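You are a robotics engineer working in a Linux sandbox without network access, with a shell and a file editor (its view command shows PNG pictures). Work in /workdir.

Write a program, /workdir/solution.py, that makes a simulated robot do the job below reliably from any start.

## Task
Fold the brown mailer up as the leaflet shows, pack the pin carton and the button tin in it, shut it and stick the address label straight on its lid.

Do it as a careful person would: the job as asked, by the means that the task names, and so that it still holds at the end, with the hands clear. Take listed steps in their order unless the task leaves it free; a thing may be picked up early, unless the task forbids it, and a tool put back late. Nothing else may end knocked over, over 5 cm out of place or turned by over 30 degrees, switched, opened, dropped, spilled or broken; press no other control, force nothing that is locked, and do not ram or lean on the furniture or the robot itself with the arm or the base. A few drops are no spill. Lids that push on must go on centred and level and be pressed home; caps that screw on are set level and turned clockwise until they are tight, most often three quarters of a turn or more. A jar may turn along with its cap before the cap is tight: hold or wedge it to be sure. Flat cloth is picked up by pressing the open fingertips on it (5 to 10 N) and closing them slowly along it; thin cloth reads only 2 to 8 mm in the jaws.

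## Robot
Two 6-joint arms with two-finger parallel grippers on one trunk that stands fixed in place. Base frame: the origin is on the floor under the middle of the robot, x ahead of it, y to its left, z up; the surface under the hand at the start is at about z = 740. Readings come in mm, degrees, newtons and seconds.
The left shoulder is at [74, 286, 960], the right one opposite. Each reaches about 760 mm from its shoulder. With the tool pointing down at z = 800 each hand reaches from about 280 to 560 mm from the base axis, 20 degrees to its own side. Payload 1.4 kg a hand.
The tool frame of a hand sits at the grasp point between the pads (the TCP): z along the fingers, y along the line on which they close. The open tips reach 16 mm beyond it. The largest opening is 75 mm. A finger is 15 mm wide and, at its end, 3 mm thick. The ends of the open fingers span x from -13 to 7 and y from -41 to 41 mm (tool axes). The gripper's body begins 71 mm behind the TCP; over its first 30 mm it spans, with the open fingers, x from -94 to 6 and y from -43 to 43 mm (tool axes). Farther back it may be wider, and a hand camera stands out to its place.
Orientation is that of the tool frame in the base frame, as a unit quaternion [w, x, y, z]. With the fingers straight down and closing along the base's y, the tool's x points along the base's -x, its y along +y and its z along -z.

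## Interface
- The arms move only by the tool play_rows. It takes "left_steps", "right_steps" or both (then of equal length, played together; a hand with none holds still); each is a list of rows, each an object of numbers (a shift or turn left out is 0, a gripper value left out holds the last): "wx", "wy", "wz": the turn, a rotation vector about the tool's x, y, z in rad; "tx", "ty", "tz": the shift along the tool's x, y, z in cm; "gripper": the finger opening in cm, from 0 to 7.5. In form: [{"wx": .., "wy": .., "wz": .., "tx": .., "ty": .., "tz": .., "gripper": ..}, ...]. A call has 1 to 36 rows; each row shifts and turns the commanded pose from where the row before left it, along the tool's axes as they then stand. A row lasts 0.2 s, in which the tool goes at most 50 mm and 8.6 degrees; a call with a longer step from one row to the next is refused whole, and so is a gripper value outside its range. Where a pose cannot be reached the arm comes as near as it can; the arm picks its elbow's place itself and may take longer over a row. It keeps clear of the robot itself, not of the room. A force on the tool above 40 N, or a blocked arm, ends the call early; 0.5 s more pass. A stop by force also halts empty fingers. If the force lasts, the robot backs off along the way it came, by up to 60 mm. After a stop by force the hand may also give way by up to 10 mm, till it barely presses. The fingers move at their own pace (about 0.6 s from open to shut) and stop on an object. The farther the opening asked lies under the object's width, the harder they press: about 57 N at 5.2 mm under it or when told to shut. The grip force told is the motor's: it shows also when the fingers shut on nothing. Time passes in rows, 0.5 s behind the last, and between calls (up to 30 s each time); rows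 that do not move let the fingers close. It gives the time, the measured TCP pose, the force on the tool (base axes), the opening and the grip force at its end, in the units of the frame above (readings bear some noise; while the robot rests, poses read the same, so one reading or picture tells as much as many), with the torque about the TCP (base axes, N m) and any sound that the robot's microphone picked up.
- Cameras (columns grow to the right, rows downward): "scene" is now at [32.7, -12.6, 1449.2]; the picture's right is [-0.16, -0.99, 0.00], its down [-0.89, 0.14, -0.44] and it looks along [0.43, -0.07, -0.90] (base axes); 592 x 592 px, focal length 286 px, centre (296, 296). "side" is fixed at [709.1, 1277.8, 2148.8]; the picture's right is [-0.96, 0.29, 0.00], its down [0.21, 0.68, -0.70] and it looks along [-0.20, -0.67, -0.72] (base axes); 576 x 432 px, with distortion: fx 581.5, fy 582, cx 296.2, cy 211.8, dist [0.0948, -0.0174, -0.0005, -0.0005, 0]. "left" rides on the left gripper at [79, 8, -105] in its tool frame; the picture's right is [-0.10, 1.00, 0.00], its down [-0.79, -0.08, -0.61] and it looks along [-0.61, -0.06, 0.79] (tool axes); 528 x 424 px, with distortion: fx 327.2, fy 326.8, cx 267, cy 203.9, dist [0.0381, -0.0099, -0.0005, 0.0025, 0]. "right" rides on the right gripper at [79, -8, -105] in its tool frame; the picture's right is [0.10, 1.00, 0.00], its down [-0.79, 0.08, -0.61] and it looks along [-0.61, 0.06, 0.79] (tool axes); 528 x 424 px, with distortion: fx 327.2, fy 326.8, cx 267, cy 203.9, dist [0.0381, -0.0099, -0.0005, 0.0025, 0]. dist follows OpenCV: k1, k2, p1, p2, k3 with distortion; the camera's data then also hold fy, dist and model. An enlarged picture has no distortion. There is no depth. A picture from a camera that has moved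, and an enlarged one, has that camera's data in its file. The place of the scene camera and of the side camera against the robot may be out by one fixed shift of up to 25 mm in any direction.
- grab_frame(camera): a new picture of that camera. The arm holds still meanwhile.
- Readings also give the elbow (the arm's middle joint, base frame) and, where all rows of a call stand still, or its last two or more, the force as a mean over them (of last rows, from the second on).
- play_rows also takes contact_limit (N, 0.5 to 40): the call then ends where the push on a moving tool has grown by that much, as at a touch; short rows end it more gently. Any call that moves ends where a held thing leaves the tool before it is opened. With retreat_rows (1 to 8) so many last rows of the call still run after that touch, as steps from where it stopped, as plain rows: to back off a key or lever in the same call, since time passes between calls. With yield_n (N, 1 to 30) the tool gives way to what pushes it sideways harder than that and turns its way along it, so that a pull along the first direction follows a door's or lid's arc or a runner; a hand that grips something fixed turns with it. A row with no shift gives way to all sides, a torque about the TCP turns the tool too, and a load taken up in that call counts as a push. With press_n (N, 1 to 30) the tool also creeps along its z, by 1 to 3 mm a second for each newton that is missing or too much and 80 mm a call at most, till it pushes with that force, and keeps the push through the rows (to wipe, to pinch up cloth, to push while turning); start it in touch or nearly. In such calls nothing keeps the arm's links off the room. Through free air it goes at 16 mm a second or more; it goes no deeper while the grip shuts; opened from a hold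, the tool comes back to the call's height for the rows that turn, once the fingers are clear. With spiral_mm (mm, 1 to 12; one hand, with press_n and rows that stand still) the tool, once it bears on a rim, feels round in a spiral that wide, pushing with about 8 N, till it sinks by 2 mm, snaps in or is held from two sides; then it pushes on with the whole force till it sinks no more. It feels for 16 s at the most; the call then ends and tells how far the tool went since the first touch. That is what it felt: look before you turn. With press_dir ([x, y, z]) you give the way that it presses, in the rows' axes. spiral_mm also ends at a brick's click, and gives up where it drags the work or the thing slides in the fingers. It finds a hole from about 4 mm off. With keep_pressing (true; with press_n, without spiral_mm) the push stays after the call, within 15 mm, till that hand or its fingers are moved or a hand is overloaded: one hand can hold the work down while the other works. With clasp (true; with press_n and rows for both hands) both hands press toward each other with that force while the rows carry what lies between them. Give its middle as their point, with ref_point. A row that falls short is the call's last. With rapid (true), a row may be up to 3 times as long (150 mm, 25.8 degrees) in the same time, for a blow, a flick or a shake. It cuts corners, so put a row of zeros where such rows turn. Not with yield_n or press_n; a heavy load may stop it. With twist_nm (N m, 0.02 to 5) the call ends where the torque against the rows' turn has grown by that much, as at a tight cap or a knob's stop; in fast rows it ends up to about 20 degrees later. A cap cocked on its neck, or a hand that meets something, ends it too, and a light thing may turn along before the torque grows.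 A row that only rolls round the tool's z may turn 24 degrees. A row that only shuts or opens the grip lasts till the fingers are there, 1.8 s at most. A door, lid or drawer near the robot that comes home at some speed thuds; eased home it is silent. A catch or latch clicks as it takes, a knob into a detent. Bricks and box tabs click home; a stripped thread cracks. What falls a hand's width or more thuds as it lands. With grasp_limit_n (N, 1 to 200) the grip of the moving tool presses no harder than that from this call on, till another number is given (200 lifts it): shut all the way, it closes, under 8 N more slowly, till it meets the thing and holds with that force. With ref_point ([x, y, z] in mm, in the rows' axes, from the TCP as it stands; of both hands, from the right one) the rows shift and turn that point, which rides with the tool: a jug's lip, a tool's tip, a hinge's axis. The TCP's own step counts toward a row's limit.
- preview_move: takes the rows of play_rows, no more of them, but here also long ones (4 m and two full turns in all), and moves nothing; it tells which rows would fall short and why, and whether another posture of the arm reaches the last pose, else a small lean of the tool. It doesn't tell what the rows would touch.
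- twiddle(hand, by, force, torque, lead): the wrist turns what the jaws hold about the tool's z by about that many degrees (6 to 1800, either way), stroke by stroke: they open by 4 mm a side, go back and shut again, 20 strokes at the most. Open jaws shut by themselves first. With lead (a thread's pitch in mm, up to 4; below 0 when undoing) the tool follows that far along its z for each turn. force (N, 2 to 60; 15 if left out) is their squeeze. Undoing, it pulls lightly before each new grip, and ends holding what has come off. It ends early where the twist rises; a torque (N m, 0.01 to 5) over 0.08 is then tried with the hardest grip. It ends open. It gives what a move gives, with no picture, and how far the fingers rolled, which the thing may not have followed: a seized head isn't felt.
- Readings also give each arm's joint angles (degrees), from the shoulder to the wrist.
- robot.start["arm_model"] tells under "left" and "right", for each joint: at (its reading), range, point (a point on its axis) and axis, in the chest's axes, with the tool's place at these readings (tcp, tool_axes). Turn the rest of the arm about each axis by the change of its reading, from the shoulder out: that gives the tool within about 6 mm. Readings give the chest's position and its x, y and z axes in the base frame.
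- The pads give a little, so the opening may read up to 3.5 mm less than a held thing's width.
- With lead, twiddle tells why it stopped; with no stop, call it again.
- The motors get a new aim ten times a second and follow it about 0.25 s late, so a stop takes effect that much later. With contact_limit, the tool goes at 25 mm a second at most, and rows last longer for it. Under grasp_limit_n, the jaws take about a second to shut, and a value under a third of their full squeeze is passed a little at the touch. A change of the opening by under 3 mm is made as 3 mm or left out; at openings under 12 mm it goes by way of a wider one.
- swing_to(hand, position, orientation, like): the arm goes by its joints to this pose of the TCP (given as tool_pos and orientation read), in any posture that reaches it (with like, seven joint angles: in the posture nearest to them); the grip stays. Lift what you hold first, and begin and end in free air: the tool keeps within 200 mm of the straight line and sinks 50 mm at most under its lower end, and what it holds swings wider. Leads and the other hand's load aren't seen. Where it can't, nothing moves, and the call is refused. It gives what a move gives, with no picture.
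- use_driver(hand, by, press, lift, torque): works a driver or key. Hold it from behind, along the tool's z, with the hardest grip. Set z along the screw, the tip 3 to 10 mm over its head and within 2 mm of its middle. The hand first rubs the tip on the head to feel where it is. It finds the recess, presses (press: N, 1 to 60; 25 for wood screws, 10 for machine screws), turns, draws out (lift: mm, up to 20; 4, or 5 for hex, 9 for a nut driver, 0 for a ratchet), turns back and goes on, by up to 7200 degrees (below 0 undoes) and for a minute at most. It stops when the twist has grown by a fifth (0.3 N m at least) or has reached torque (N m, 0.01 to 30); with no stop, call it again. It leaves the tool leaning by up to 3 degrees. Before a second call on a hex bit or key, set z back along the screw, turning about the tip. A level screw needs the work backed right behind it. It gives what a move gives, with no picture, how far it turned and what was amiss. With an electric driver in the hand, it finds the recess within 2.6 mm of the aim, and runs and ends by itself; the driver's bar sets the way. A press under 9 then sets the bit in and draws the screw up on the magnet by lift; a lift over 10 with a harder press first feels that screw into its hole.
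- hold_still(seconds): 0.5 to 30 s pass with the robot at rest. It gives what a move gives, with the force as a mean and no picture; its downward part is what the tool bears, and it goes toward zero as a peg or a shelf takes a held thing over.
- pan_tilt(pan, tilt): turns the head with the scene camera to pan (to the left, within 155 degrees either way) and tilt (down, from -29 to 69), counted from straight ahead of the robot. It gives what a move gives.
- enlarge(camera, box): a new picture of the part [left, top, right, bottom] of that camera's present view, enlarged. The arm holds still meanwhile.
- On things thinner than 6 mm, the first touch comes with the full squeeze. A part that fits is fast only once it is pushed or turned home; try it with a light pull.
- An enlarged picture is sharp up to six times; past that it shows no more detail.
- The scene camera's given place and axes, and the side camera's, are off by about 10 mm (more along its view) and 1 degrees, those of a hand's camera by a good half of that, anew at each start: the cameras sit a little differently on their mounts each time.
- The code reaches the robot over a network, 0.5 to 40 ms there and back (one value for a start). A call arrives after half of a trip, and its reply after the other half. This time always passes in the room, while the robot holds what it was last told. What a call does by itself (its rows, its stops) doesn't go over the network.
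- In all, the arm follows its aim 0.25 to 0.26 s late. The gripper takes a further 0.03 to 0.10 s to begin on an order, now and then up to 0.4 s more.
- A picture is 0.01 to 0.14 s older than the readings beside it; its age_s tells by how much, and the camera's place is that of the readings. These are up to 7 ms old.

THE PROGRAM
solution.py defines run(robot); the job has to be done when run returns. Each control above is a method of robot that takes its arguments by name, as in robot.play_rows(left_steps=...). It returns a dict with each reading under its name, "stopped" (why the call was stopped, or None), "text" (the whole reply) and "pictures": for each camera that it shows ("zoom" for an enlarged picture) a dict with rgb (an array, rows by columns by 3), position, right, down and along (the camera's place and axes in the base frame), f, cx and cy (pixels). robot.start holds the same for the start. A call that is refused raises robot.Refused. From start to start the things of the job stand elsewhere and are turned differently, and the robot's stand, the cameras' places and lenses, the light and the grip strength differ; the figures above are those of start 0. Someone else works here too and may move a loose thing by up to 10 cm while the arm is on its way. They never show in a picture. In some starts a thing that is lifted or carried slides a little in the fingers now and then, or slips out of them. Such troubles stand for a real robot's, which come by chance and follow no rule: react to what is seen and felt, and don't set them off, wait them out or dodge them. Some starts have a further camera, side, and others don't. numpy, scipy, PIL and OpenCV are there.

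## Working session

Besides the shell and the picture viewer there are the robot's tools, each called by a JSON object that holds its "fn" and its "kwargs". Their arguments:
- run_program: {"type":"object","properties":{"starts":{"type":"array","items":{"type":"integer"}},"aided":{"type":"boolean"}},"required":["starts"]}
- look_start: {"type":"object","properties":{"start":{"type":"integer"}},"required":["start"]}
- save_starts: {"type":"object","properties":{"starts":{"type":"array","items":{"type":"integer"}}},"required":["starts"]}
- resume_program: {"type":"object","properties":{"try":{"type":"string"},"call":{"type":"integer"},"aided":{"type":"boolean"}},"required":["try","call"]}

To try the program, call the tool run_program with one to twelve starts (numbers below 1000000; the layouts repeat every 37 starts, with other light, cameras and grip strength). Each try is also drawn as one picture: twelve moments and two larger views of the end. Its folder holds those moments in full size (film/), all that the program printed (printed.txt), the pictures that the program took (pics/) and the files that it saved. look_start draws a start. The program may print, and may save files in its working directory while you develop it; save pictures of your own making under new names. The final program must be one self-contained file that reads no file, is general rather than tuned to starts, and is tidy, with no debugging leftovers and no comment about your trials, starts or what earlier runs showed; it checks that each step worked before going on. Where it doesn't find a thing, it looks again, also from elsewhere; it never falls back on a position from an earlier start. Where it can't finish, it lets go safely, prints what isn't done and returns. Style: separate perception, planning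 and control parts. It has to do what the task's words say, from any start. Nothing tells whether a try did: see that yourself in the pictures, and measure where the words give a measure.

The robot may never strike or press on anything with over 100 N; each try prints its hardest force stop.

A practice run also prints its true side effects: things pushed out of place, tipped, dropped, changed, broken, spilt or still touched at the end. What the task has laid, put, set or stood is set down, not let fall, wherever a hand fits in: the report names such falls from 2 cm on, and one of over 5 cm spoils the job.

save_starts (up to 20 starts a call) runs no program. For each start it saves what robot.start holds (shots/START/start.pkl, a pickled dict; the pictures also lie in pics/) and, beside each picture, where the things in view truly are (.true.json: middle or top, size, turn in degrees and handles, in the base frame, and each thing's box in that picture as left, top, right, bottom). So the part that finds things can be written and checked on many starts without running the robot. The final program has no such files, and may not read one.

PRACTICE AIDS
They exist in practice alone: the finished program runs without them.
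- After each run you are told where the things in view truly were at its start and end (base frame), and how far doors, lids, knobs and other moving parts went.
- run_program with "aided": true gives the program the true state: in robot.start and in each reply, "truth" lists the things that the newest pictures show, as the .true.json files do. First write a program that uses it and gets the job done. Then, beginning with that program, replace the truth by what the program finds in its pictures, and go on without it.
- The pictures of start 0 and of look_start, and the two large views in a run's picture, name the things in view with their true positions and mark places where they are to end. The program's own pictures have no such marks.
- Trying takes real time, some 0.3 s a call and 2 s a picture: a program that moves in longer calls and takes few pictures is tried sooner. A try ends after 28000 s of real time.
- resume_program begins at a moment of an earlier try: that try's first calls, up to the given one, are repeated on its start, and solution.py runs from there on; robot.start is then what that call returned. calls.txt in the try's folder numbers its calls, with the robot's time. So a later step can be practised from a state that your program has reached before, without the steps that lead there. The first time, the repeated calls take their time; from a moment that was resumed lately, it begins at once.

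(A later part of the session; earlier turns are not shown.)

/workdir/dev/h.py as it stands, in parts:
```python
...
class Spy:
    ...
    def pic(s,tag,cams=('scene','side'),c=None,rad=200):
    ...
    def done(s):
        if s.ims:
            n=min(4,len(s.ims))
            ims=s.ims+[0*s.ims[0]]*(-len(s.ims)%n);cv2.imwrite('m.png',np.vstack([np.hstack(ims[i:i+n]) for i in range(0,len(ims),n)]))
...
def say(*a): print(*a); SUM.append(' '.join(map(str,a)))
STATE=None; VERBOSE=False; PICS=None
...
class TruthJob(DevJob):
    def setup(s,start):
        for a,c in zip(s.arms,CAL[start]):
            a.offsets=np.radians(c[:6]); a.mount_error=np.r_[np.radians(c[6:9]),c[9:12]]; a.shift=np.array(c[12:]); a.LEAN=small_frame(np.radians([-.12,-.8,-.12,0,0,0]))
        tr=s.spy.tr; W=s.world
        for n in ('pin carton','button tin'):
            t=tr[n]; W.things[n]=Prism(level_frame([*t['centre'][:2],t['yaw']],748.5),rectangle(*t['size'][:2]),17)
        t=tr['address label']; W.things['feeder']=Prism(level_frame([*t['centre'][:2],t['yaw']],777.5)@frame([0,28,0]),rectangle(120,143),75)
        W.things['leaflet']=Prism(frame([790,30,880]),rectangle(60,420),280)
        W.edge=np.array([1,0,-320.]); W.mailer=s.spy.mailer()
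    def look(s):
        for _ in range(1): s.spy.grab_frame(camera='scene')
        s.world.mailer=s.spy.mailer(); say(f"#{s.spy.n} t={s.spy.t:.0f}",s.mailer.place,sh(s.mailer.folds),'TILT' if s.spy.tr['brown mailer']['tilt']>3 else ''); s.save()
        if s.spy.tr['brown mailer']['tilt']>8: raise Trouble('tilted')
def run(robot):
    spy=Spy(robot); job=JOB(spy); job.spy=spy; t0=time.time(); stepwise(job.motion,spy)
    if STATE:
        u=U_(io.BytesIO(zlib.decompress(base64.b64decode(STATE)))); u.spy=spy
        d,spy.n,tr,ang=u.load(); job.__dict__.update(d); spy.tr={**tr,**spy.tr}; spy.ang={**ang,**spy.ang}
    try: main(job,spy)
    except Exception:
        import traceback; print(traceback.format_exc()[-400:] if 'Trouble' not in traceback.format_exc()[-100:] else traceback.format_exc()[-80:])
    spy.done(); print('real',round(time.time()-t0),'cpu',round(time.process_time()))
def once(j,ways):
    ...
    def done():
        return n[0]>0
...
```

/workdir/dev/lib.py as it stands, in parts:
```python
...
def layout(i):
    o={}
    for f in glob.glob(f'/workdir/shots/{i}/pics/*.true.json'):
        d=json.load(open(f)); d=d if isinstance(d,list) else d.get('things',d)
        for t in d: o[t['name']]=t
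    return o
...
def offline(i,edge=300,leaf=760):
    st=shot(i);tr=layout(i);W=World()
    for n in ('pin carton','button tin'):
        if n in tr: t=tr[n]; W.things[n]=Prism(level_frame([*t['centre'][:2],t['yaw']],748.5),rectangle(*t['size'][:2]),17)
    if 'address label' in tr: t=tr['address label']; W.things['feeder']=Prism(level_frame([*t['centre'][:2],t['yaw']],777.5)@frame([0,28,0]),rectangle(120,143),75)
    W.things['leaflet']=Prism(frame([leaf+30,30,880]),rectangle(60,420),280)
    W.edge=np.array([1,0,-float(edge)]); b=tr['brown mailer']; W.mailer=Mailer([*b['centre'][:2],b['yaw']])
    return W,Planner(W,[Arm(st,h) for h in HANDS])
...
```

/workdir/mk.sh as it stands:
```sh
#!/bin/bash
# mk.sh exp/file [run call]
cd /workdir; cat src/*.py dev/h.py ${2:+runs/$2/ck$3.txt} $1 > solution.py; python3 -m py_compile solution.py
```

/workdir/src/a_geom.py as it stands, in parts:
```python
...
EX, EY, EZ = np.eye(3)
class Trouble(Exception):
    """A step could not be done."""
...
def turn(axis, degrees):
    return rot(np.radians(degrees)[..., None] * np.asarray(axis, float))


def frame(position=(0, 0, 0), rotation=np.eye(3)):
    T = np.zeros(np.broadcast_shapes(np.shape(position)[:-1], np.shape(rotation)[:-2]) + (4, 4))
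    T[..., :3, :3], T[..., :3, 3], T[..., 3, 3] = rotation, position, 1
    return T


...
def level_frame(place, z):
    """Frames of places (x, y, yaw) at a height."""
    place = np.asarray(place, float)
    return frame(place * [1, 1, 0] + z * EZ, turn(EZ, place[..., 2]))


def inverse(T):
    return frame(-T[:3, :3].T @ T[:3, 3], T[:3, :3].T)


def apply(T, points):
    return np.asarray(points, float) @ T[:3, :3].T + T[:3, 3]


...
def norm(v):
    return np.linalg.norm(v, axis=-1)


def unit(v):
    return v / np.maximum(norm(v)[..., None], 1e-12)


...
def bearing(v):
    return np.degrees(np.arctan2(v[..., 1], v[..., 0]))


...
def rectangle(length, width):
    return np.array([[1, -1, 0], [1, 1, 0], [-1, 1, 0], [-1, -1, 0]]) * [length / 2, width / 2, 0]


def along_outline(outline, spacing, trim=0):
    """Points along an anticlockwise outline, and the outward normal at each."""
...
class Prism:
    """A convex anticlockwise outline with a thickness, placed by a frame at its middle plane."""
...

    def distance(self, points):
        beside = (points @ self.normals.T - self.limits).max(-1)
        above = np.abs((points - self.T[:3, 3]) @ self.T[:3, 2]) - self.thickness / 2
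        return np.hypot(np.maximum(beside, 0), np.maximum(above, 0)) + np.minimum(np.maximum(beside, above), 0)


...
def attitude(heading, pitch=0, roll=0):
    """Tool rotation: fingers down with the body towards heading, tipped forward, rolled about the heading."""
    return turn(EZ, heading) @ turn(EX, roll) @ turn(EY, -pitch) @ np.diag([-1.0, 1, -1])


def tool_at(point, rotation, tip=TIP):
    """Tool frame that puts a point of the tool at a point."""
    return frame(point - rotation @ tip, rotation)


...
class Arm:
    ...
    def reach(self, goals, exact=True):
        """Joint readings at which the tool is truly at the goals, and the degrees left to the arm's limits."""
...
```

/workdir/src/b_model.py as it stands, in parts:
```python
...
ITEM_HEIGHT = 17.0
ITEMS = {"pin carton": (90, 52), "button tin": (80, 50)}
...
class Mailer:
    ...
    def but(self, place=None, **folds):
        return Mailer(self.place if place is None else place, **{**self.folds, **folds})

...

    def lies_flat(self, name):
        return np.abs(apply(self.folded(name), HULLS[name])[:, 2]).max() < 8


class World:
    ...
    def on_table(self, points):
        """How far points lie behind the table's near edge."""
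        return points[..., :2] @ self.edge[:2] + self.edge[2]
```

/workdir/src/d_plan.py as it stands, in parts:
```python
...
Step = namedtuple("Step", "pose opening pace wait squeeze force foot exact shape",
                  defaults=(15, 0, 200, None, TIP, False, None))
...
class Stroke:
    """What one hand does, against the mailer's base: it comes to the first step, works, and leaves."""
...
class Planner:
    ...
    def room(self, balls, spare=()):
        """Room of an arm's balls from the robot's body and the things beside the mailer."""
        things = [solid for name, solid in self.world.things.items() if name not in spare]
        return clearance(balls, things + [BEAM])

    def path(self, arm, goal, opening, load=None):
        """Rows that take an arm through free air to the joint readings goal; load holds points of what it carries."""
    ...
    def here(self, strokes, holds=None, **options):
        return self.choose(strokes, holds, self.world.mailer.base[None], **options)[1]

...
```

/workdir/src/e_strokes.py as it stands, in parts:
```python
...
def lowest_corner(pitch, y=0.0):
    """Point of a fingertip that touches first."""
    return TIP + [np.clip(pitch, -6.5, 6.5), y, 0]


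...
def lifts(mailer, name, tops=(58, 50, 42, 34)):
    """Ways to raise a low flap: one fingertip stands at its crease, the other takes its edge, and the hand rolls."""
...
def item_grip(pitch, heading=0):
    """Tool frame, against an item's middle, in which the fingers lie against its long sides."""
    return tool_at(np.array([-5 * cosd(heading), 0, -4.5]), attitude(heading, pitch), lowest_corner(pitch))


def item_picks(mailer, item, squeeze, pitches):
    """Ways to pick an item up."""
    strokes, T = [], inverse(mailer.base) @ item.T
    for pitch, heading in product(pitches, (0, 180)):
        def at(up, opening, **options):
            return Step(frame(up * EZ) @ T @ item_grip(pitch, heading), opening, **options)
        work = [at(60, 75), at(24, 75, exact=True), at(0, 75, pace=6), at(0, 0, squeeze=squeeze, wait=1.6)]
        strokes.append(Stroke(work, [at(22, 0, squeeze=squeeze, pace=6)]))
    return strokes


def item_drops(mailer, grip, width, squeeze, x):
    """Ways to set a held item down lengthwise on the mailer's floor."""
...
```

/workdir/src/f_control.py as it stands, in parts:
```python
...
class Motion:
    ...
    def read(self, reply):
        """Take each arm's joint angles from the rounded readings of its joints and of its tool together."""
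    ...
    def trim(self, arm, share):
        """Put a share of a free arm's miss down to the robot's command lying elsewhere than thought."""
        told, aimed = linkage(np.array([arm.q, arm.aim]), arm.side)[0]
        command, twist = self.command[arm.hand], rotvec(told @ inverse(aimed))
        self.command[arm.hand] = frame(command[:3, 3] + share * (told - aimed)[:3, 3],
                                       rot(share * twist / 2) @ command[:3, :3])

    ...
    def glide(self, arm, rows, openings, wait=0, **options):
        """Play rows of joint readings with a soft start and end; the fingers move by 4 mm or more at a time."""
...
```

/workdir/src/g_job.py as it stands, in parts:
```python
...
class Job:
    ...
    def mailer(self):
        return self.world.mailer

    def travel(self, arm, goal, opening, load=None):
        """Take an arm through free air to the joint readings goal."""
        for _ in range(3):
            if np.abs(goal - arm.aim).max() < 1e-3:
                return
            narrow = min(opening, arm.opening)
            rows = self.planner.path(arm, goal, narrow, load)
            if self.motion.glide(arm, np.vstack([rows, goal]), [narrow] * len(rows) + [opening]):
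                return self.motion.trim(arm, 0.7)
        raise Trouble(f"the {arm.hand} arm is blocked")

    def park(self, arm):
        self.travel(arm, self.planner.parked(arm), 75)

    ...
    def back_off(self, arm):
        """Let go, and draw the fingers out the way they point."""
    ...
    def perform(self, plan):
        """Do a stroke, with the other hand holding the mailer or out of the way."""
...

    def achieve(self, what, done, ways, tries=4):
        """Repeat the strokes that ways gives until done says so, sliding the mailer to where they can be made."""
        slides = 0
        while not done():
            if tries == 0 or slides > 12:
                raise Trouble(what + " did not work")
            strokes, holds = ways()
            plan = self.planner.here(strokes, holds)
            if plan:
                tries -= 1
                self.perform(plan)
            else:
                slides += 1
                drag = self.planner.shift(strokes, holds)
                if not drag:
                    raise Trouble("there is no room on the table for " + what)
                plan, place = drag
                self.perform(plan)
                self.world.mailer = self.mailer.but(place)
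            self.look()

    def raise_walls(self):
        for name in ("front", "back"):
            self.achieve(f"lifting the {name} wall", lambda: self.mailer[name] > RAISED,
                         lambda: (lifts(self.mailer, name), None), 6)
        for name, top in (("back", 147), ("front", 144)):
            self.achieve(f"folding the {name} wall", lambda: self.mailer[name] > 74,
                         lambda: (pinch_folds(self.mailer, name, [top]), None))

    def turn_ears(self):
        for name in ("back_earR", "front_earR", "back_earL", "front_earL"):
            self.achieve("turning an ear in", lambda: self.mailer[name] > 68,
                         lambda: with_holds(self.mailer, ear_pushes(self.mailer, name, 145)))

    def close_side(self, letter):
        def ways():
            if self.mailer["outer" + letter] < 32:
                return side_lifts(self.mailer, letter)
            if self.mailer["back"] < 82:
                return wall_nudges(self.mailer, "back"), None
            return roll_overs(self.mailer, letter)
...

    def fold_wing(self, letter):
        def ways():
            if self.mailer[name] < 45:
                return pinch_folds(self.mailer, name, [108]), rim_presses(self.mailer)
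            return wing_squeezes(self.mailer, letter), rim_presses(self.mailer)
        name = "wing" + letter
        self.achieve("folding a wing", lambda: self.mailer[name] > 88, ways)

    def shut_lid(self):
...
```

```bash
cd /workdir && python3 - <<'EOF'
s=open('src/e_strokes.py').read()
s=s.replace('''def item_picks(mailer, item, squeeze, pitches):
    """Ways to pick an item up."""''','''def item_picks(mailer, item, squeeze=0):
    """Ways to pick an item up such that the hand fits between the mailer's front and its lid."""''').replace("product(pitches, (0, 180))","product((27, 31, 35), (0, 180))")
s=s.replace("[at(22, 0, squeeze=squeeze, pace=6)]))","[at(22, 0, squeeze=squeeze, pace=6)], merit=-3 * abs(pitch - 31)))")
s+='''

def item_slides(mailer, item, shift):
    """Ways to slide an item over the table under two fingertips."""
    strokes, T = [], inverse(mailer.base)
    for heading, pitch in product(range(0, 360, 30), (7, 25, 42)):
        def at(share, up, press=0, pull=0, pace=8):
            tip, force = lowest_corner(pitch), press * (pull * unit(shift) - EZ)
            pose = tool_at(item.T[:3, 3] + share * shift + (ITEM_HEIGHT / 2 + up) * EZ, attitude(heading, pitch), tip)
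            return Step(T @ pose, 24, pace, force=T[:3, :3] @ force, foot=tip)
        work = [at(0, 50), at(0, 8)._replace(exact=True), at(0, 0, 4, pace=3), at(0, 0, 4, 0.5), at(1, 0, 4, 0.5), at(1, 0, 4)]
        strokes.append(Stroke(work, [at(1, 0), at(1, 50)]))
    return strokes
'''
open('src/e_strokes.py','w').write(s)

s=open('src/d_plan.py').read()
s+='''
    def fetch(self, name):
        """A plan that slides an item to where it is easier to pick up, and the shift that it makes."""
        world, item = self.world, self.world.things[name]
        rim = apply(item.T, np.vstack([item.outline, along_outline(item.outline, 20)[0]]))

        def room(shift):
            points = rim + shift
            rooms = [solid.distance(points).min() for each, solid in world.things.items() if each != name]
            rooms += [solid.distance(apply(inverse(world.mailer.base), points)).min() for solid in world.mailer.solids]
            return min(rooms + [world.on_table(points.mean(0)) - 10])

        def cost(shift):
            far = norm((item.T[:3, 3] + shift - self.arms[0].shoulder)[:2])
            return abs(far - 390) + 0.3 * norm(shift) + 2 * max(0, 50 - room(shift))

        shifts = [length * turn(EZ, angle)[:, 0] for length in (40, 80, 120, 160) for angle in range(0, 360, 20)]
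        for shift in sorted(shifts, key=cost):
            if all(room(shift * share) > min(12, room(0 * shift) - 1) for share in np.linspace(0.1, 1, 10)):
                plan = self.here(item_slides(world.mailer, item, shift), spare=[name])
                if plan:
                    return plan, shift
        raise Trouble(f"the {name} is out of reach")
'''
open('src/d_plan.py','w').write(s)

s=open('src/g_job.py').read()
i=s.index('    def travel'); k=s.index('    def park')
s=s[:i]+'''    def travel(self, arm, goal, opening):
        """Take an arm through free air to the joint readings goal."""
        for _ in range(3):
            if np.abs(goal - arm.aim).max() < 1e-3:
                return
            narrow = min(opening, arm.opening)
            rows = self.planner.path(arm, goal, narrow)
            if self.motion.glide(arm, np.vstack([rows, goal]), [narrow] * len(rows) + [opening]):
                return self.motion.trim(arm, 0.7)
            self.back_off(arm)
        raise Trouble(f"the {arm.hand} arm is blocked")

    def carry(self, arm, pose, load):
        """Take a hand and the points of its load to a pose; False if the robot stopped on the way."""
        rows = self.planner.path(arm, arm.reach(pose)[0], arm.opening, load)
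        return self.motion.glide(arm, rows, 0, carrying=True)

'''+s[k:]
i=s.index('    def achieve'); k=s.index('    def raise_walls')
s=s[:i]+'''    def prepare(self, what, ways):
        """A plan for one of the strokes that ways gives, the mailer being slid to where it can be made."""
        for _ in range(9):
            strokes, holds = ways()
            plan = self.planner.here(strokes, holds)
            if plan:
                return plan
            drag = self.planner.shift(strokes, holds)
            if not drag:
                break
            plan, place = drag
            self.perform(plan)
            self.world.mailer = self.mailer.but(place)
            self.look()
        raise Trouble("there is no room on the table for " + what)

    def achieve(self, what, done, ways, tries=4):
        """Repeat the strokes that ways gives until done says so."""
        for _ in range(tries):
            if not done():
                self.perform(self.prepare(what, ways))
                self.look()
        if not done():
            raise Trouble(what + " did not work")

'''+s[k:]
s=s.replace('''    def fold_wing(''','''    def pack(self, name, x, squeeze):
        width, things = ITEMS[name][1], self.world.things
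        for _ in range(8):
            self.look_for(name)
            if self.mailer.holds(things[name]):
                return
            self.prepare("packing", lambda: (item_drops(self.mailer, item_grip(31), width, squeeze, x), None))
            drops = item_drops(self.mailer, item_grip(31), width, squeeze, x)
            arms = [arm for arm in self.arms if self.planner.here(drops, spare=ITEMS, arms=[arm])]
            plan = self.planner.here(item_picks(self.mailer, things[name], squeeze), spare=[name], arms=arms)
            if plan:
                self.transfer(name, plan, x, squeeze)
            else:
                plan, shift = self.planner.fetch(name)
                self.perform(plan)
                things[name] = things[name].at(frame(shift) @ things[name].T)
        raise Trouble(f"packing the {name} did not work")

    def transfer(self, name, plan, x, squeeze):
        arm, width, base = plan.arm, ITEMS[name][1], self.mailer.base
        self.perform(plan)
        if abs(arm.opening - width) > 6:
            self.work(arm, [step._replace(opening=75) for step in plan.stroke.work[::-1]], base)
            return
        item = self.world.things.pop(name)
        grip = self.look_at_load(arm, name, inverse(item.T) @ base @ plan.stroke.work[-1].pose)
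        drop = self.planner.here(item_drops(self.mailer, grip, width, squeeze, x), spare=ITEMS, arms=[arm]).stroke
        self.carry(arm, base @ drop.poses[0], apply(inverse(grip), item.outline - ITEM_HEIGHT / 2 * EZ))
        self.work(arm, drop.steps[1:], base)
        self.world.things[name] = item.at(base @ drop.work[-1].pose @ inverse(grip))

    def fold_wing(''')
open('src/g_job.py','w').write(s)

s=open('src/a_geom.py').read()
s=s.replace('''    def distance(self, points):
        beside''','''    def at(self, T):
        return Prism(T, self.outline, self.thickness)

    def distance(self, points):
        beside''')
open('src/a_geom.py','w').write(s)
s=open('src/b_model.py').read()
s=s.replace('''    def lies_flat(self''','''    def holds(self, item):
        corners = apply(inverse(self.base) @ item.T, item.outline)
        return (np.abs(corners) < [90, 58, 45]).all()

    def lies_flat(self''')
open('src/b_model.py','w').write(s)
s=open('src/d_plan.py').read()
s=s.replace("things = [solid for name, solid in self.world.things.items() if name not in spare]","things = [solid for name, solid in self.world.things.items() if name not in spare]")
open('src/d_plan.py','w').write(s)
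s=open('src/g_job.py').read()
s=s.replace('''            if self.mailer.holds(things[name]):
                return''','''            if self.mailer.holds(things[name]):
                del things[name]
                return''')
open('src/g_job.py','w').write(s)
s=open('dev/h.py').read()
s=s.replace('''def run(robot):''','''    def look_for(s,n):
        s.look(); t=s.spy.tr[n]; s.world.things[n]=Prism(level_frame([*t['centre'][:2],t['yaw']],t['centre'][2]),rectangle(*t['size'][:2]),17)
        T=inverse(s.mailer.base)@s.world.things[n].T; say('  ',n,t['centre'],t['yaw'],t['tilt'],'in mailer',T[:3,3],round(bearing(T[:3,0])))
    def look_at_load(s,arm,n,grip):
        print('  grip',arm.opening,s.motion.reply[arm.hand+'_finger_force']); return grip
def run(robot):''')
s=s.replace("def setup(s,start):\n","def setup(s,start=None):\n        if start is None: start=min(HOME,key=lambda k:norm(np.array(HOME[k])-s.spy.tr['brown mailer']['centre'][:2]))\n")
open('dev/h.py','w').write(s)
EOF
python3 - <<'EOF'
exec(open('/workdir/dev/lib.py').read())
H={i:layout(i)['brown mailer']['centre'][:2] for i in (1,9,28)}; print(H)
s=open('/workdir/dev/h.py').read().replace("NM={","HOME="+repr(H)+"\nNM={",1); open('/workdir/dev/h.py','w').write(s)
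EOF
cat > exp/t8.py <<'EOF'
JOB=TruthJob
def main(j,spy):
    if not STATE: j.setup()
    j.look()
    j.raise_walls(); j.turn_ears()
    j.close_side('R'); j.close_side('L')
    if 'button tin' in j.world.things: j.pack('button tin',34,12)
    if 'pin carton' in j.world.things: j.pack('pin carton',-32,6)
    spy.pic('p')
    j.fold_wing('R'); j.fold_wing('L'); spy.pic('w')
    j.shut_lid(); spy.pic('s')
    spy.hold_still(seconds=30); j.look()
EOF
./mk.sh exp/t8.py
```

```text
{1: [483.0, -1.0], 9: [393.0, 115.0], 28: [403.0, -1.0]}
```

{"fn": "run_program", "kwargs": {"starts": [28,1,9], "aided": true}}

```text
start 28: the program ran to its end; ended at 621 s after 183 calls; force stops 0; side effects: none; picture: runs/074_start28/film.png
truly, at the start (base frame, mm): brown mailer middle [403.0, -1.0, 741.0], turned -98.0 degrees; pin carton middle [676.0, 223.0, 748.0], turned -140.0 degrees; brown mailer inside top [406.0, -2.0, 743.0], turned -98.0 degrees; button tin middle [388.0, 336.0, 748.0], turned 18.0 degrees; address label middle [608.0, -337.0, 815.0], turned -78.0 degrees; brown mailer right front ear middle [307.0, -103.0, 741.0], turned to -0.0 degrees (shut 90.0, open 0.0); brown mailer left front ear middle [337.0, 122.0, 741.0], turned to -0.0 degrees (shut 90.0, open 0.0); brown mailer right outer wall middle [386.0, -123.0, 741.0], turned to -0.0 degrees (shut 90.0, open 0.0); brown mailer left wall top middle [423.0, 152.0, 741.0], turned to 0.0 degrees (shut 90.0, open 0.0); brown mailer left inner wall middle [427.0, 184.0, 741.0], turned to 0.0 degrees (shut 90.0, open 0.0); brown mailer left outer wall middle [419.0, 120.0, 741.0], turned to -0.0 degrees (shut 90.0, open 0.0); brown mailer right wall top middle [382.0, -155.0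, 741.0], turned to 0.0 degrees (shut 90.0, open 0.0); brown mailer front wall middle [321.0, 10.0, 741.0], turned to -0.0 degrees (shut 90.0, open 0.0); brown mailer right inner wall middle [378.0, -186.0, 741.0], turned to 0.0 degrees (shut 90.0, open 0.0); brown mailer right back ear middle [468.0, -125.0, 741.0], turned to 0.0 degrees (shut 90.0, open 0.0); brown mailer left back ear middle [498.0, 101.0, 741.0], turned to 0.0 degrees (shut 90.0, open 0.0)
truly, at the end (base frame, mm): brown mailer middle [313.0, -61.0, 741.0], turned -46.0 degrees; pin carton middle [676.0, 223.0, 748.0], turned -140.0 degrees; brown mailer inside top [316.0, -58.0, 743.0], turned -46.0 degrees; button tin middle [388.0, 336.0, 748.0], turned 18.0 degrees; address label middle [608.0, -337.0, 815.0], turned -78.0 degrees; brown mailer tuck flap middle [375.0, 0.0, 927.0], turned to 0.0 degrees (shut 90.0, open 0.0); brown mailer lid middle [366.0, -9.0, 850.0], turned to 1.4 degrees (shut 90.0, open 0.0); brown mailer left lid wing middle [294.0, 65.0, 851.0], turned to 0.6 degrees (shut 90.0, open 0.0); brown mailer right lid wing middle [438.0, -83.0, 851.0], turned to 0.0 degrees (shut 90.0, open 0.0); brown mailer back wall middle [356.0, -19.0, 770.0], turned to 79.2 degrees (shut 90.0, open 0.0); brown mailer left back ear middle [275.0, 31.0, 773.0], turned to 84.9 degrees (shut 90.0, open 0.0); brown mailer left front ear middle [224.0, -19.0, 772.0], turned to 85.7 degrees (shut 90.0, open 0.0); brown mailer right back ear middle [403.0, -101.0, 773.0], turned to 86.2 degrees (shut 90.0, open 0.0); brown mailer front wall middle [271.0, -101.0, 770.0], turned to 81.4 degrees (shut 90.0, open 0.0); brown mailer left outer wall middle [228.0, 27.0, 741.0], turned to -0.1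 degrees (shut 90.0, open 0.0); brown mailer left wall top middle [205.0, 51.0, 741.0], turned to -0.1 degrees (shut 90.0, open 0.0)
truly, parts that move: brown mailer right front ear turns from 90 (shut) to 0 (open) degrees: -0 at the start, -4.5 to 143.6 on the way, 84.2 at the end; brown mailer left front ear turns from 90 (shut) to 0 (open) degrees: -0 at the start, -4.1 to 146.9 on the way, 85.7 at the end; brown mailer right outer wall turns from 90 (shut) to 0 (open) degrees: -0 at the start, -0.4 to 86.5 on the way, 46.1 at the end; brown mailer left wall top turns from 90 (shut) to 0 (open) degrees: 0 at the start, -0.1 to 2.3 on the way, -0.1 at the end; brown mailer left inner wall turns from 90 (shut) to 0 (open) degrees: 0 at the start, 0 to 0.5 on the way, 0.1 at the end; brown mailer left outer wall turns from 90 (shut) to 0 (open) degrees: -0 at the start, -0.1 to 7.6 on the way, -0.1 at the end; brown mailer right wall top turns from 90 (shut) to 0 (open) degrees: 0 at the start, -0.3 to 12.3 on the way, 1.1 at the end; brown mailer front wall turns from 90 (shut) to 0 (open) degrees: -0 at the start, -0 to 138 on the way, 81.4 at the end
 left z=[ 0.2  0.3 -0.9] at=[ -8. -14.  89.] n=12  cpu=6
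#46 t=158 [ 456.  -19. -100.] front=30 back=31 
  do right z=[ 0.   0.8 -0.5] at=[ -55. -151.   67.] n=24  cpu=8
#57 t=190 [485. -59. -59.] front=43 back=32 
  do left z=[ 0.8 -0.5 -0.4] at=[-190.  130.   54.] n=17  cpu=8
#69 t=229 [498. -57. -57.] front=43 back=79 
  do left z=[ 0.4  0.7 -0.6] at=[ -36. -132.   78.] n=22  cpu=10
#79 t=253 [527. -20. -70.] front=44 back=75 
  do left z=[ 0.8  0.4 -0.4] at=[-193. -116.   65.] n=17  cpu=10
#90 t=285 [519. -24. -68.] front=82 back=74 
  do left z=[ 0.4  0.1 -0.9] at=[-36. -68. 109.] n=23  cpu=15
#100 t=310 [427.  -2. -89.] front=82 back=73 
  do right z=[-0.6  0.1 -0.8] at=[158.  80.  82.] n=13 hold [-125.    1.   18.] cpu=18
#109 t=347 [428.  -2. -89.] front=82 back=70 beR=86 
  do right z=[-0.6 -0.1 -0.8] at=[158. -75.  87.] n=13 hold [-125.    1.   18.] cpu=21
#118 t=384 [428.  -2. -89.] front=74 back=70 beR=86 feR=84 
  do left z=[ 0.6  0.  -0.8] at=[-160.   86.   81.] n=13 hold [172.  -0.  18.] cpu=24
#128 t=426 [428.  -2. -89.] front=74 back=68 beR=86 feR=84 beL=85 
  do left z=[ 0.4  0.  -0.9] at=[-149.  -82.   91.] n=13 hold [172.  -4.  18.] cpu=27
#137 t=463 [428.  -2. -89.] front=74 back=68 beR=86 feR=84 beL=85 feL=86 
  do right z=[-0.8  0.4 -0.5] at=[248. -36.  95.] n=16 hold [-66. -66.  42.] cpu=27
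#155 t=512 [428.   2. -88.] front=82 back=68 oR=46 beR=86 feR=84 beL=85 feL=86 
  do left z=[ 0.8  0.  -0.6] at=[-72. 154. 236.] n=9  cpu=30
#159 t=529 [407.  -3. -85.] front=82 back=79 oR=46 beR=86 feR=84 beL=85 feL=86 
  do left z=[ 0.8  0.  -0.6] at=[-72. 112. 254.] n=9  cpu=33
#163 t=545 [387. -11. -79.] front=82 back=79 oR=46 beR=86 feR=84 beL=85 feL=86 
  do left z=[ 0.8  0.  -0.6] at=[-72. 112. 254.] n=9  cpu=36
#167 t=560 [367. -21. -74.] front=82 back=79 oR=46 beR=86 feR=84 beL=85 feL=86 
  do left z=[ 0.6  0.  -0.8] at=[-63. 115. 263.] n=9  cpu=39
#171 t=576 [351. -24. -65.] front=82 back=79 oR=46 beR=86 feR=84 beL=85 feL=86 
  do left z=[ 0.6  0.  -0.8] at=[-63. 115. 263.] n=9  cpu=42
#175 t=591 [335. -32. -56.] front=82 back=79 oR=46 beR=86 feR=84 beL=85 feL=86 
  do left z=[ 0.4  0.  -0.9] at=[-52. 112. 271.] n=9  cpu=45
#179 t=607 [322. -46. -50.] front=81 back=79 oR=46 beR=86 feR=84 beL=85 feL=86 
  do left z=[ 0.4  0.  -0.9] at=[-52. 112. 271.] n=9  cpu=48
#183 t=622 [313. -61. -46.] front=81 back=79 oR=46 beR=86 feR=84 beL=85 feL=86 
Trouble(what + " did not work")
<run_path>.Trouble: closing a side did not work

real 556 cpu 48

start 1: the program ran to its end; ended at 130 s after 39 calls; force stops 0; side effects: none; picture: runs/074_start1/film.png
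truly, at the start (base frame, mm): brown mailer middle [483.0, -1.0, 741.0], turned 78.0 degrees; pin carton middle [509.0, 314.0, 748.0], turned -84.0 degrees; brown mailer inside top [479.0, 0.0, 743.0], turned 78.0 degrees; button tin middle [382.0, 321.0, 748.0], turned 32.0 degrees; address label middle [576.0, -236.0, 815.0], turned -57.0 degrees; brown mailer left inner wall middle [444.0, -183.0, 741.0], turned to 0.0 degrees (shut 90.0, open 0.0); brown mailer left wall top middle [451.0, -152.0, 741.0], turned to 0.0 degrees (shut 90.0, open 0.0); brown mailer left back ear middle [380.0, -95.0, 741.0], turned to 0.0 degrees (shut 90.0, open 0.0); brown mailer left outer wall middle [458.0, -120.0, 741.0], turned to -0.0 degrees (shut 90.0, open 0.0); brown mailer left lid wing middle [300.0, -67.0, 741.0], turned to 0.0 degrees (shut 90.0, open 0.0); label feeder middle [610.0, -214.0, 777.0], turned -57.0 degrees
truly, at the end (base frame, mm): brown mailer middle [588.0, 96.0, 742.0], turned 80.0 degrees; pin carton middle [509.0, 314.0, 748.0], turned -84.0 degrees; brown mailer inside top [584.0, 97.0, 743.0], turned 80.0 degrees; button tin middle [382.0, 321.0, 748.0], turned 32.0 degrees; address label middle [576.0, -236.0, 815.0], turned -57.0 degrees; brown mailer back wall middle [506.0, 111.0, 742.0], turned to -0.0 degrees (shut 90.0, open 0.0); brown mailer right outer wall middle [609.0, 217.0, 742.0], turned to 0.0 degrees (shut 90.0, open 0.0); brown mailer front wall middle [669.0, 82.0, 742.0], turned to 0.0 degrees (shut 90.0, open 0.0); brown mailer right back ear middle [527.0, 222.0, 742.0], turned to 0.0 degrees (shut 90.0, open 0.0); brown mailer right front ear middle [688.0, 194.0, 742.0], turned to 0.0 degrees (shut 90.0, open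 0.0); brown mailer right wall top middle [615.0, 249.0, 742.0], turned to -0.0 degrees (shut 90.0, open 0.0); brown mailer left outer wall middle [566.0, -24.0, 742.0], turned to 0.0 degrees (shut 90.0, open 0.0); brown mailer lid middle [426.0, 125.0, 741.0], turned to 0.0 degrees (shut 90.0, open 0.0); brown mailer left back ear middle [487.0, -1.0, 742.0], turned to 0.0 degrees (shut 90.0, open 0.0); brown mailer right inner wall middle [620.0, 280.0, 742.0], turned to -0.0 degrees (shut 90.0, open 0.0); brown mailer left front ear middle [648.0, -30.0, 742.0], turned to 0.0 degrees (shut 90.0, open 0.0)
truly, parts that move: brown mailer left inner wall turns from 90 (shut) to 0 (open) degrees: 0 at the start, 0 to 0 on the way, 0 at the end; brown mailer left wall top turns from 90 (shut) to 0 (open) degrees: 0 at the start, 0 to 0 on the way, -0 at the end; brown mailer left back ear turns from 90 (shut) to 0 (open) degrees: 0 at the start, 0 to 0 on the way, 0 at the end; brown mailer left outer wall turns from 90 (shut) to 0 (open) degrees: -0 at the start, -0 to 0.1 on the way, 0 at the end; brown mailer left lid wing turns from 90 (shut) to 0 (open) degrees: 0 at the start, 0 to 0 on the way, 0 at the end; brown mailer back wall turns from 90 (shut) to 0 (open) degrees: -0 at the start, -0 to -0 on the way, -0 at the end; brown mailer right outer wall turns from 90 (shut) to 0 (open) degrees: -0 at the start, -0 to -0 on the way, 0 at the end; brown mailer front wall turns from 90 (shut) to 0 (open) degrees: 0 at the start, 0 to 0.1 on the way, 0 at the end
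#1 t=0 [483.  -1.  78.]  
  do left z=[-0.5 -0.3 -0.8] at=[29. 17. 82.] n=15  cpu=4
#7 t=23 [562.  53.  79.]  
  do left z=[-0.4 -0.2 -0.9] at=[22. 13. 86.] n=11  cpu=7
#11 t=37 [580.  81.  80.]  
  do left z=[-0.4 -0.2 -0.9] at=[22. 13. 86.] n=10  cpu=11
#15 t=51 [585.  91.  80.]  
  do left z=[-0.4 -0.2 -0.9] at=[22. 13. 86.] n=10  cpu=14
#19 t=64 [587.  95.  80.]  
  do left z=[-0.4 -0.2 -0.9] at=[22. 13. 86.] n=10  cpu=17
#23 t=77 [587.  95.  80.]  
  do left z=[-0.4 -0.2 -0.9] at=[22. 13. 86.] n=10  cpu=21
#27 t=90 [587.  95.  80.]  
  do left z=[-0.4 -0.2 -0.9] at=[22. 13. 86.] n=10  cpu=24
#31 t=104 [588.  96.  80.]  
  do left z=[-0.4 -0.2 -0.9] at=[22. 13. 86.] n=10  cpu=28
#35 t=117 [588.  96.  80.]  
  do left z=[-0.4 -0.2 -0.9] at=[22. 13. 86.] n=10  cpu=31
#39 t=130 [588.  96.  80.]  
t)
<run_path>.Trouble: there is no room on the table for lifting the front wall

real 120 cpu 31

start 9: the program ran to its end; ended at 180 s after 60 calls; force stops 6, the hardest at 43 N; side effects: none; picture: runs/074_start9/film.png
truly, at the start (base frame, mm): brown mailer middle [393.0, 115.0, 741.0], turned -86.0 degrees; pin carton middle [398.0, 413.0, 748.0], turned -155.0 degrees; brown mailer inside top [396.0, 116.0, 743.0], turned -86.0 degrees; button tin middle [491.0, 296.0, 748.0], turned 179.0 degrees; address label middle [513.0, -124.0, 815.0], turned -119.0 degrees; brown mailer left inner wall middle [379.0, 302.0, 741.0], turned to 0.0 degrees (shut 90.0, open 0.0); brown mailer left wall top middle [382.0, 270.0, 741.0], turned to 0.0 degrees (shut 90.0, open 0.0); brown mailer right front ear middle [319.0, -4.0, 741.0], turned to -0.0 degrees (shut 90.0, open 0.0); brown mailer left outer wall middle [384.0, 238.0, 741.0],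 turned to -0.0 degrees (shut 90.0, open 0.0); brown mailer left front ear middle [303.0, 223.0, 741.0], turned to -0.0 degrees (shut 90.0, open 0.0); brown mailer front wall middle [310.0, 110.0, 741.0], turned to 0.0 degrees (shut 90.0, open 0.0); brown mailer right outer wall middle [401.0, -7.0, 741.0], turned to -0.0 degrees (shut 90.0, open 0.0); brown mailer left back ear middle [466.0, 235.0, 741.0], turned to 0.0 degrees (shut 90.0, open 0.0); brown mailer right wall top middle [403.0, -39.0, 741.0], turned to 0.0 degrees (shut 90.0, open 0.0); brown mailer right inner wall middle [406.0, -71.0, 741.0], turned to 0.0 degrees (shut 90.0, open 0.0); brown mailer left lid wing middle [550.0, 230.0, 741.0], turned to 0.0 degrees (shut 90.0, open 0.0)
truly, at the end (base frame, mm): brown mailer middle [394.0, 118.0, 742.0], turned -87.0 degrees; pin carton middle [398.0, 413.0, 748.0], turned -155.0 degrees; brown mailer inside top [398.0, 118.0, 743.0], turned -87.0 degrees; button tin middle [491.0, 296.0, 748.0], turned 179.0 degrees; address label middle [513.0, -124.0, 815.0], turned -119.0 degrees; brown mailer left front ear middle [307.0, 228.0, 744.0], turned to 0.0 degrees (shut 90.0, open 0.0); brown mailer front wall middle [311.0, 114.0, 744.0], turned to 4.4 degrees (shut 90.0, open 0.0); brown mailer left outer wall middle [388.0, 240.0, 742.0], turned to 0.0 degrees (shut 90.0, open 0.0); brown mailer left wall top middle [387.0, 272.0, 742.0], turned to -0.0 degrees (shut 90.0, open 0.0); brown mailer left inner wall middle [385.0, 304.0, 742.0], turned to -0.0 degrees (shut 90.0, open 0.0); brown mailer left back ear middle [470.0, 235.0, 742.0], turned to 0.0 degrees (shut 90.0, open 0.0); brown mailer back wall middle [477.0, 122.0, 742.0], turned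 to -0.0 degrees (shut 90.0, open 0.0); brown mailer right front ear middle [317.0, 1.0, 744.0], turned to 0.0 degrees (shut 90.0, open 0.0); brown mailer right outer wall middle [399.0, -5.0, 742.0], turned to 0.1 degrees (shut 90.0, open 0.0); brown mailer right wall top middle [401.0, -37.0, 742.0], turned to -0.0 degrees (shut 90.0, open 0.0); brown mailer right back ear middle [480.0, 8.0, 742.0], turned to 0.0 degrees (shut 90.0, open 0.0)
truly, parts that move: brown mailer left inner wall turns from 90 (shut) to 0 (open) degrees: 0 at the start, 0 to 0 on the way, -0 at the end; brown mailer left wall top turns from 90 (shut) to 0 (open) degrees: 0 at the start, 0 to 0 on the way, -0 at the end; brown mailer right front ear turns from 90 (shut) to 0 (open) degrees: -0 at the start, -0 to -0 on the way, 0 at the end; brown mailer left outer wall turns from 90 (shut) to 0 (open) degrees: -0 at the start, -0 to 0.1 on the way, 0 at the end; brown mailer left front ear turns from 90 (shut) to 0 (open) degrees: -0 at the start, -0 to -0 on the way, 0 at the end; brown mailer front wall turns from 90 (shut) to 0 (open) degrees: 0 at the start, 0 to 13 on the way, 4.4 at the end; brown mailer right outer wall turns from 90 (shut) to 0 (open) degrees: -0 at the start, -0 to 0.1 on the way, 0.1 at the end; brown mailer left back ear turns from 90 (shut) to 0 (open) degrees: 0 at the start, 0 to 0 on the way, 0 at the end
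#1 t=0 [393. 115. -86.]  
  do left z=[ 0.  0. -1.] at=[-65. -83.  74.] n=12  cpu=1
   ! 7 ['stopped in row 8 (left hand): the force on the tool passed its limit at 41 N (the readings are from after the stop); the commanded pose is now the measured one']
#10 t=33 [393. 116. -86.]  
  do left z=[ 0.  0. -1.] at=[-65. -83.  74.] n=12  cpu=2
   ! 16 ['stopped in row 7 (left hand): the force on the tool passed its limit at 43 N (the readings are from after the stop); the commanded pose is now the measured one']
#19 t=60 [393. 117. -87.]  
  do left z=[ 0.  0. -1.] at=[-65. -83.  74.] n=12  cpu=3
   ! 27 ['stopped in row 11 (left hand): the force on the tool passed its limit at 41 N (the readings are from after the stop); the commanded pose is now the measured one']
#30 t=90 [394. 117. -87.] front=2 
  do left z=[ 0.  0. -1.] at=[-65. -83.  74.] n=12  cpu=4
   ! 36 ['stopped in row 6 (left hand): the force on the tool passed its limit at 43 N (the readings are from after the stop); the commanded pose is now the measured one']
#39 t=118 [395. 118. -87.] front=5 
  do left z=[ 0.  0. -1.] at=[-65. -83.  74.] n=12  cpu=5
   ! 46 ['stopped in row 7 (left hand): the force on the tool passed its limit at 42 N (the readings are from after the stop); the commanded pose is now the measured one']
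#49 t=151 [394. 118. -87.] front=4 
  do left z=[ 0.  0. -1.] at=[-65. -83.  74.] n=12  cpu=6
   ! 57 ['stopped in row 7 (left hand): the force on the tool passed its limit at 42 N (the readings are from after the stop); the commanded pose is now the measured one']
#60 t=180 [394. 118. -87.] front=4 
what + " did not work")
<run_path>.Trouble: lifting the front wall did not work

real 148 cpu 6
```

```bash
cd /workdir && head -8 runs/074_start28/printed.txt; cat > exp/t9.py <<'EOF'
JOB=TruthJob
def main(j,spy):
    global VERBOSE
    j.setup(); j.look()
    VERBOSE=True
    once(j,lambda:(lifts(j.mailer,'front'),None))
EOF
./mk.sh exp/t9.py; grep -l "start9" -r runs/*/calls.txt | head -0; ls runs | grep -v start28 | tr '\n' ' '
```

```text
#1 t=0 [403.  -1. -98.]  
  do right z=[-0.3  0.  -0.9] at=[ 64. -83.  76.] n=12  cpu=1
#15 t=49 [403.  -1. -97.] front=18 
  do right z=[-0.3  0.  -0.9] at=[ 64. -82.  76.] n=12  cpu=2
#27 t=91 [406.  -1. -97.] front=30 
  do right z=[ 0. -0. -1.] at=[102.  82.  74.] n=12  cpu=3
#41 t=136 [ 407.    3. -101.] front=30 back=32 beR=-2 
  do left z=[ 0.2  0.3 -0.9] at=[ -8. -14.  89.] n=12  cpu=6
003_start1 004_start1 005_start1 005_start9 031_start1 031_start9 033_start1 038_start1 074_start1 074_start9 
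```

{"fn": "run_program", "kwargs": {"starts": [9], "aided": true}}

```text
start 9: the program ran to its end; ended at 34 s after 11 calls; force stops 1, the hardest at 42 N; side effects: none; picture: runs/075_start9/film.png
truly, at the start (base frame, mm): brown mailer middle [393.0, 115.0, 741.0], turned -86.0 degrees; pin carton middle [398.0, 413.0, 748.0], turned -155.0 degrees; brown mailer inside top [396.0, 116.0, 743.0], turned -86.0 degrees; button tin middle [491.0, 296.0, 748.0], turned 179.0 degrees; address label middle [513.0, -124.0, 815.0], turned -119.0 degrees; brown mailer left inner wall middle [379.0, 302.0, 741.0], turned to 0.0 degrees (shut 90.0, open 0.0); brown mailer left wall top middle [382.0, 270.0, 741.0], turned to 0.0 degrees (shut 90.0, open 0.0); brown mailer right front ear middle [319.0, -4.0, 741.0], turned to -0.0 degrees (shut 90.0, open 0.0); brown mailer left outer wall middle [384.0, 238.0, 741.0], turned to -0.0 degrees (shut 90.0, open 0.0); brown mailer left front ear middle [303.0, 223.0, 741.0], turned to -0.0 degrees (shut 90.0, open 0.0); brown mailer front wall middle [310.0, 110.0, 741.0], turned to 0.0 degrees (shut 90.0, open 0.0); brown mailer right outer wall middle [401.0, -7.0, 741.0], turned to -0.0 degrees (shut 90.0, open 0.0); brown mailer left back ear middle [466.0, 235.0, 741.0], turned to 0.0 degrees (shut 90.0, open 0.0); brown mailer right wall top middle [403.0, -39.0, 741.0], turned to 0.0 degrees (shut 90.0, open 0.0); brown mailer right inner wall middle [406.0, -71.0, 741.0], turned to 0.0 degrees (shut 90.0, open 0.0); brown mailer left lid wing middle [550.0, 230.0, 741.0], turned to 0.0 degrees (shut 90.0, open 0.0)
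truly, at the end (base frame, mm): brown mailer middle [392.0, 116.0, 742.0], turned -86.0 degrees; pin carton middle [398.0, 413.0, 748.0], turned -155.0 degrees; brown mailer inside top [396.0, 116.0, 743.0], turned -86.0 degrees; button tin middle [491.0, 296.0, 748.0], turned 179.0 degrees; address label middle [513.0, -124.0, 815.0], turned -119.0 degrees; brown mailer left front ear middle [304.0, 224.0, 742.0], turned to 0.0 degrees (shut 90.0, open 0.0); brown mailer front wall middle [310.0, 111.0, 742.0], turned to 0.1 degrees (shut 90.0, open 0.0); brown mailer left outer wall middle [384.0, 238.0, 742.0], turned to 0.0 degrees (shut 90.0, open 0.0); brown mailer left wall top middle [382.0, 270.0, 742.0], turned to -0.0 degrees (shut 90.0, open 0.0); brown mailer left inner wall middle [380.0, 302.0, 742.0], turned to -0.0 degrees (shut 90.0, open 0.0); brown mailer left back ear middle [466.0, 235.0, 742.0], turned to 0.0 degrees (shut 90.0, open 0.0); brown mailer back wall middle [475.0, 121.0, 742.0], turned to -0.0 degrees (shut 90.0, open 0.0); brown mailer right front ear middle [319.0, -3.0, 742.0], turned to 0.0 degrees (shut 90.0, open 0.0); brown mailer right outer wall middle [401.0, -6.0, 742.0], turned to 0.0 degrees (shut 90.0, open 0.0); brown mailer right wall top middle [403.0, -39.0, 742.0], turned to -0.0 degrees (shut 90.0, open 0.0); brown mailer right back ear middle [481.0, 8.0, 742.0], turned to 0.0 degrees (shut 90.0, open 0.0)
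truly, parts that move: brown mailer left inner wall turns from 90 (shut) to 0 (open) degrees: 0 at the start, 0 to 0 on the way, -0 at the end; brown mailer left wall top turns from 90 (shut) to 0 (open) degrees: 0 at the start, 0 to 0 on the way, -0 at the end; brown mailer right front ear turns from 90 (shut) to 0 (open) degrees: -0 at the start, -0 to -0 on the way, 0 at the end; brown mailer left outer wall turns from 90 (shut) to 0 (open) degrees: -0 at the start, -0 to -0 on the way, 0 at the end; brown mailer left front ear turns from 90 (shut) to 0 (open) degrees: -0 at the start, -0 to -0 on the way, 0 at the end; brown mailer front wall turns from 90 (shut) to 0 (open) degrees: 0 at the start, 0 to 13.2 on the way, 0.1 at the end; brown mailer right outer wall turns from 90 (shut) to 0 (open) degrees: -0 at the start, -0 to -0 on the way, 0 at the end; brown mailer left back ear turns from 90 (shut) to 0 (open) degrees: 0 at the start, 0 to 0 on the way, 0 at the end
#1 t=0 [393. 115. -86.]  
  do left z=[ 0.  0. -1.] at=[-65. -83.  74.] n=12  cpu=1
    4 l tip=[-65. -82.   4.] e=[-0. -0. -0.] F=[-1.  0.  3.] w=69/0 B=[0. 0.],0,0 
    5 l tip=[-65. -82.   0.] e=[0. 0. 1.] F=[-1.  0.  5.] w=69/0 B=[0. 0.],0,0 
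    6 l tip=[-64. -84.  -3.] e=[-17.   1.   8.] F=[-1. -3. 30.] w=69/0 B=[0. 0.],0,0 
    7 l tip=[-64. -82.  -3.] e=[-17.   1.   8.] F=[-1. -3. 29.] w=63/14 B=[-0. -2.],0,0 
   ! 8 ['stopped in row 9 (left hand): the force on the tool passed its limit at 42 N (the readings are from after the stop); the commanded pose is now the measured one']
    8 l tip=[-64. -79.   6.] e=[0. 0. 0.] F=[ 3.  1. 14.] w=62/11 B=[-0. -2.],0,0 front=13
#11 t=34 [392. 116. -86.]  
real 30 cpu 2
```

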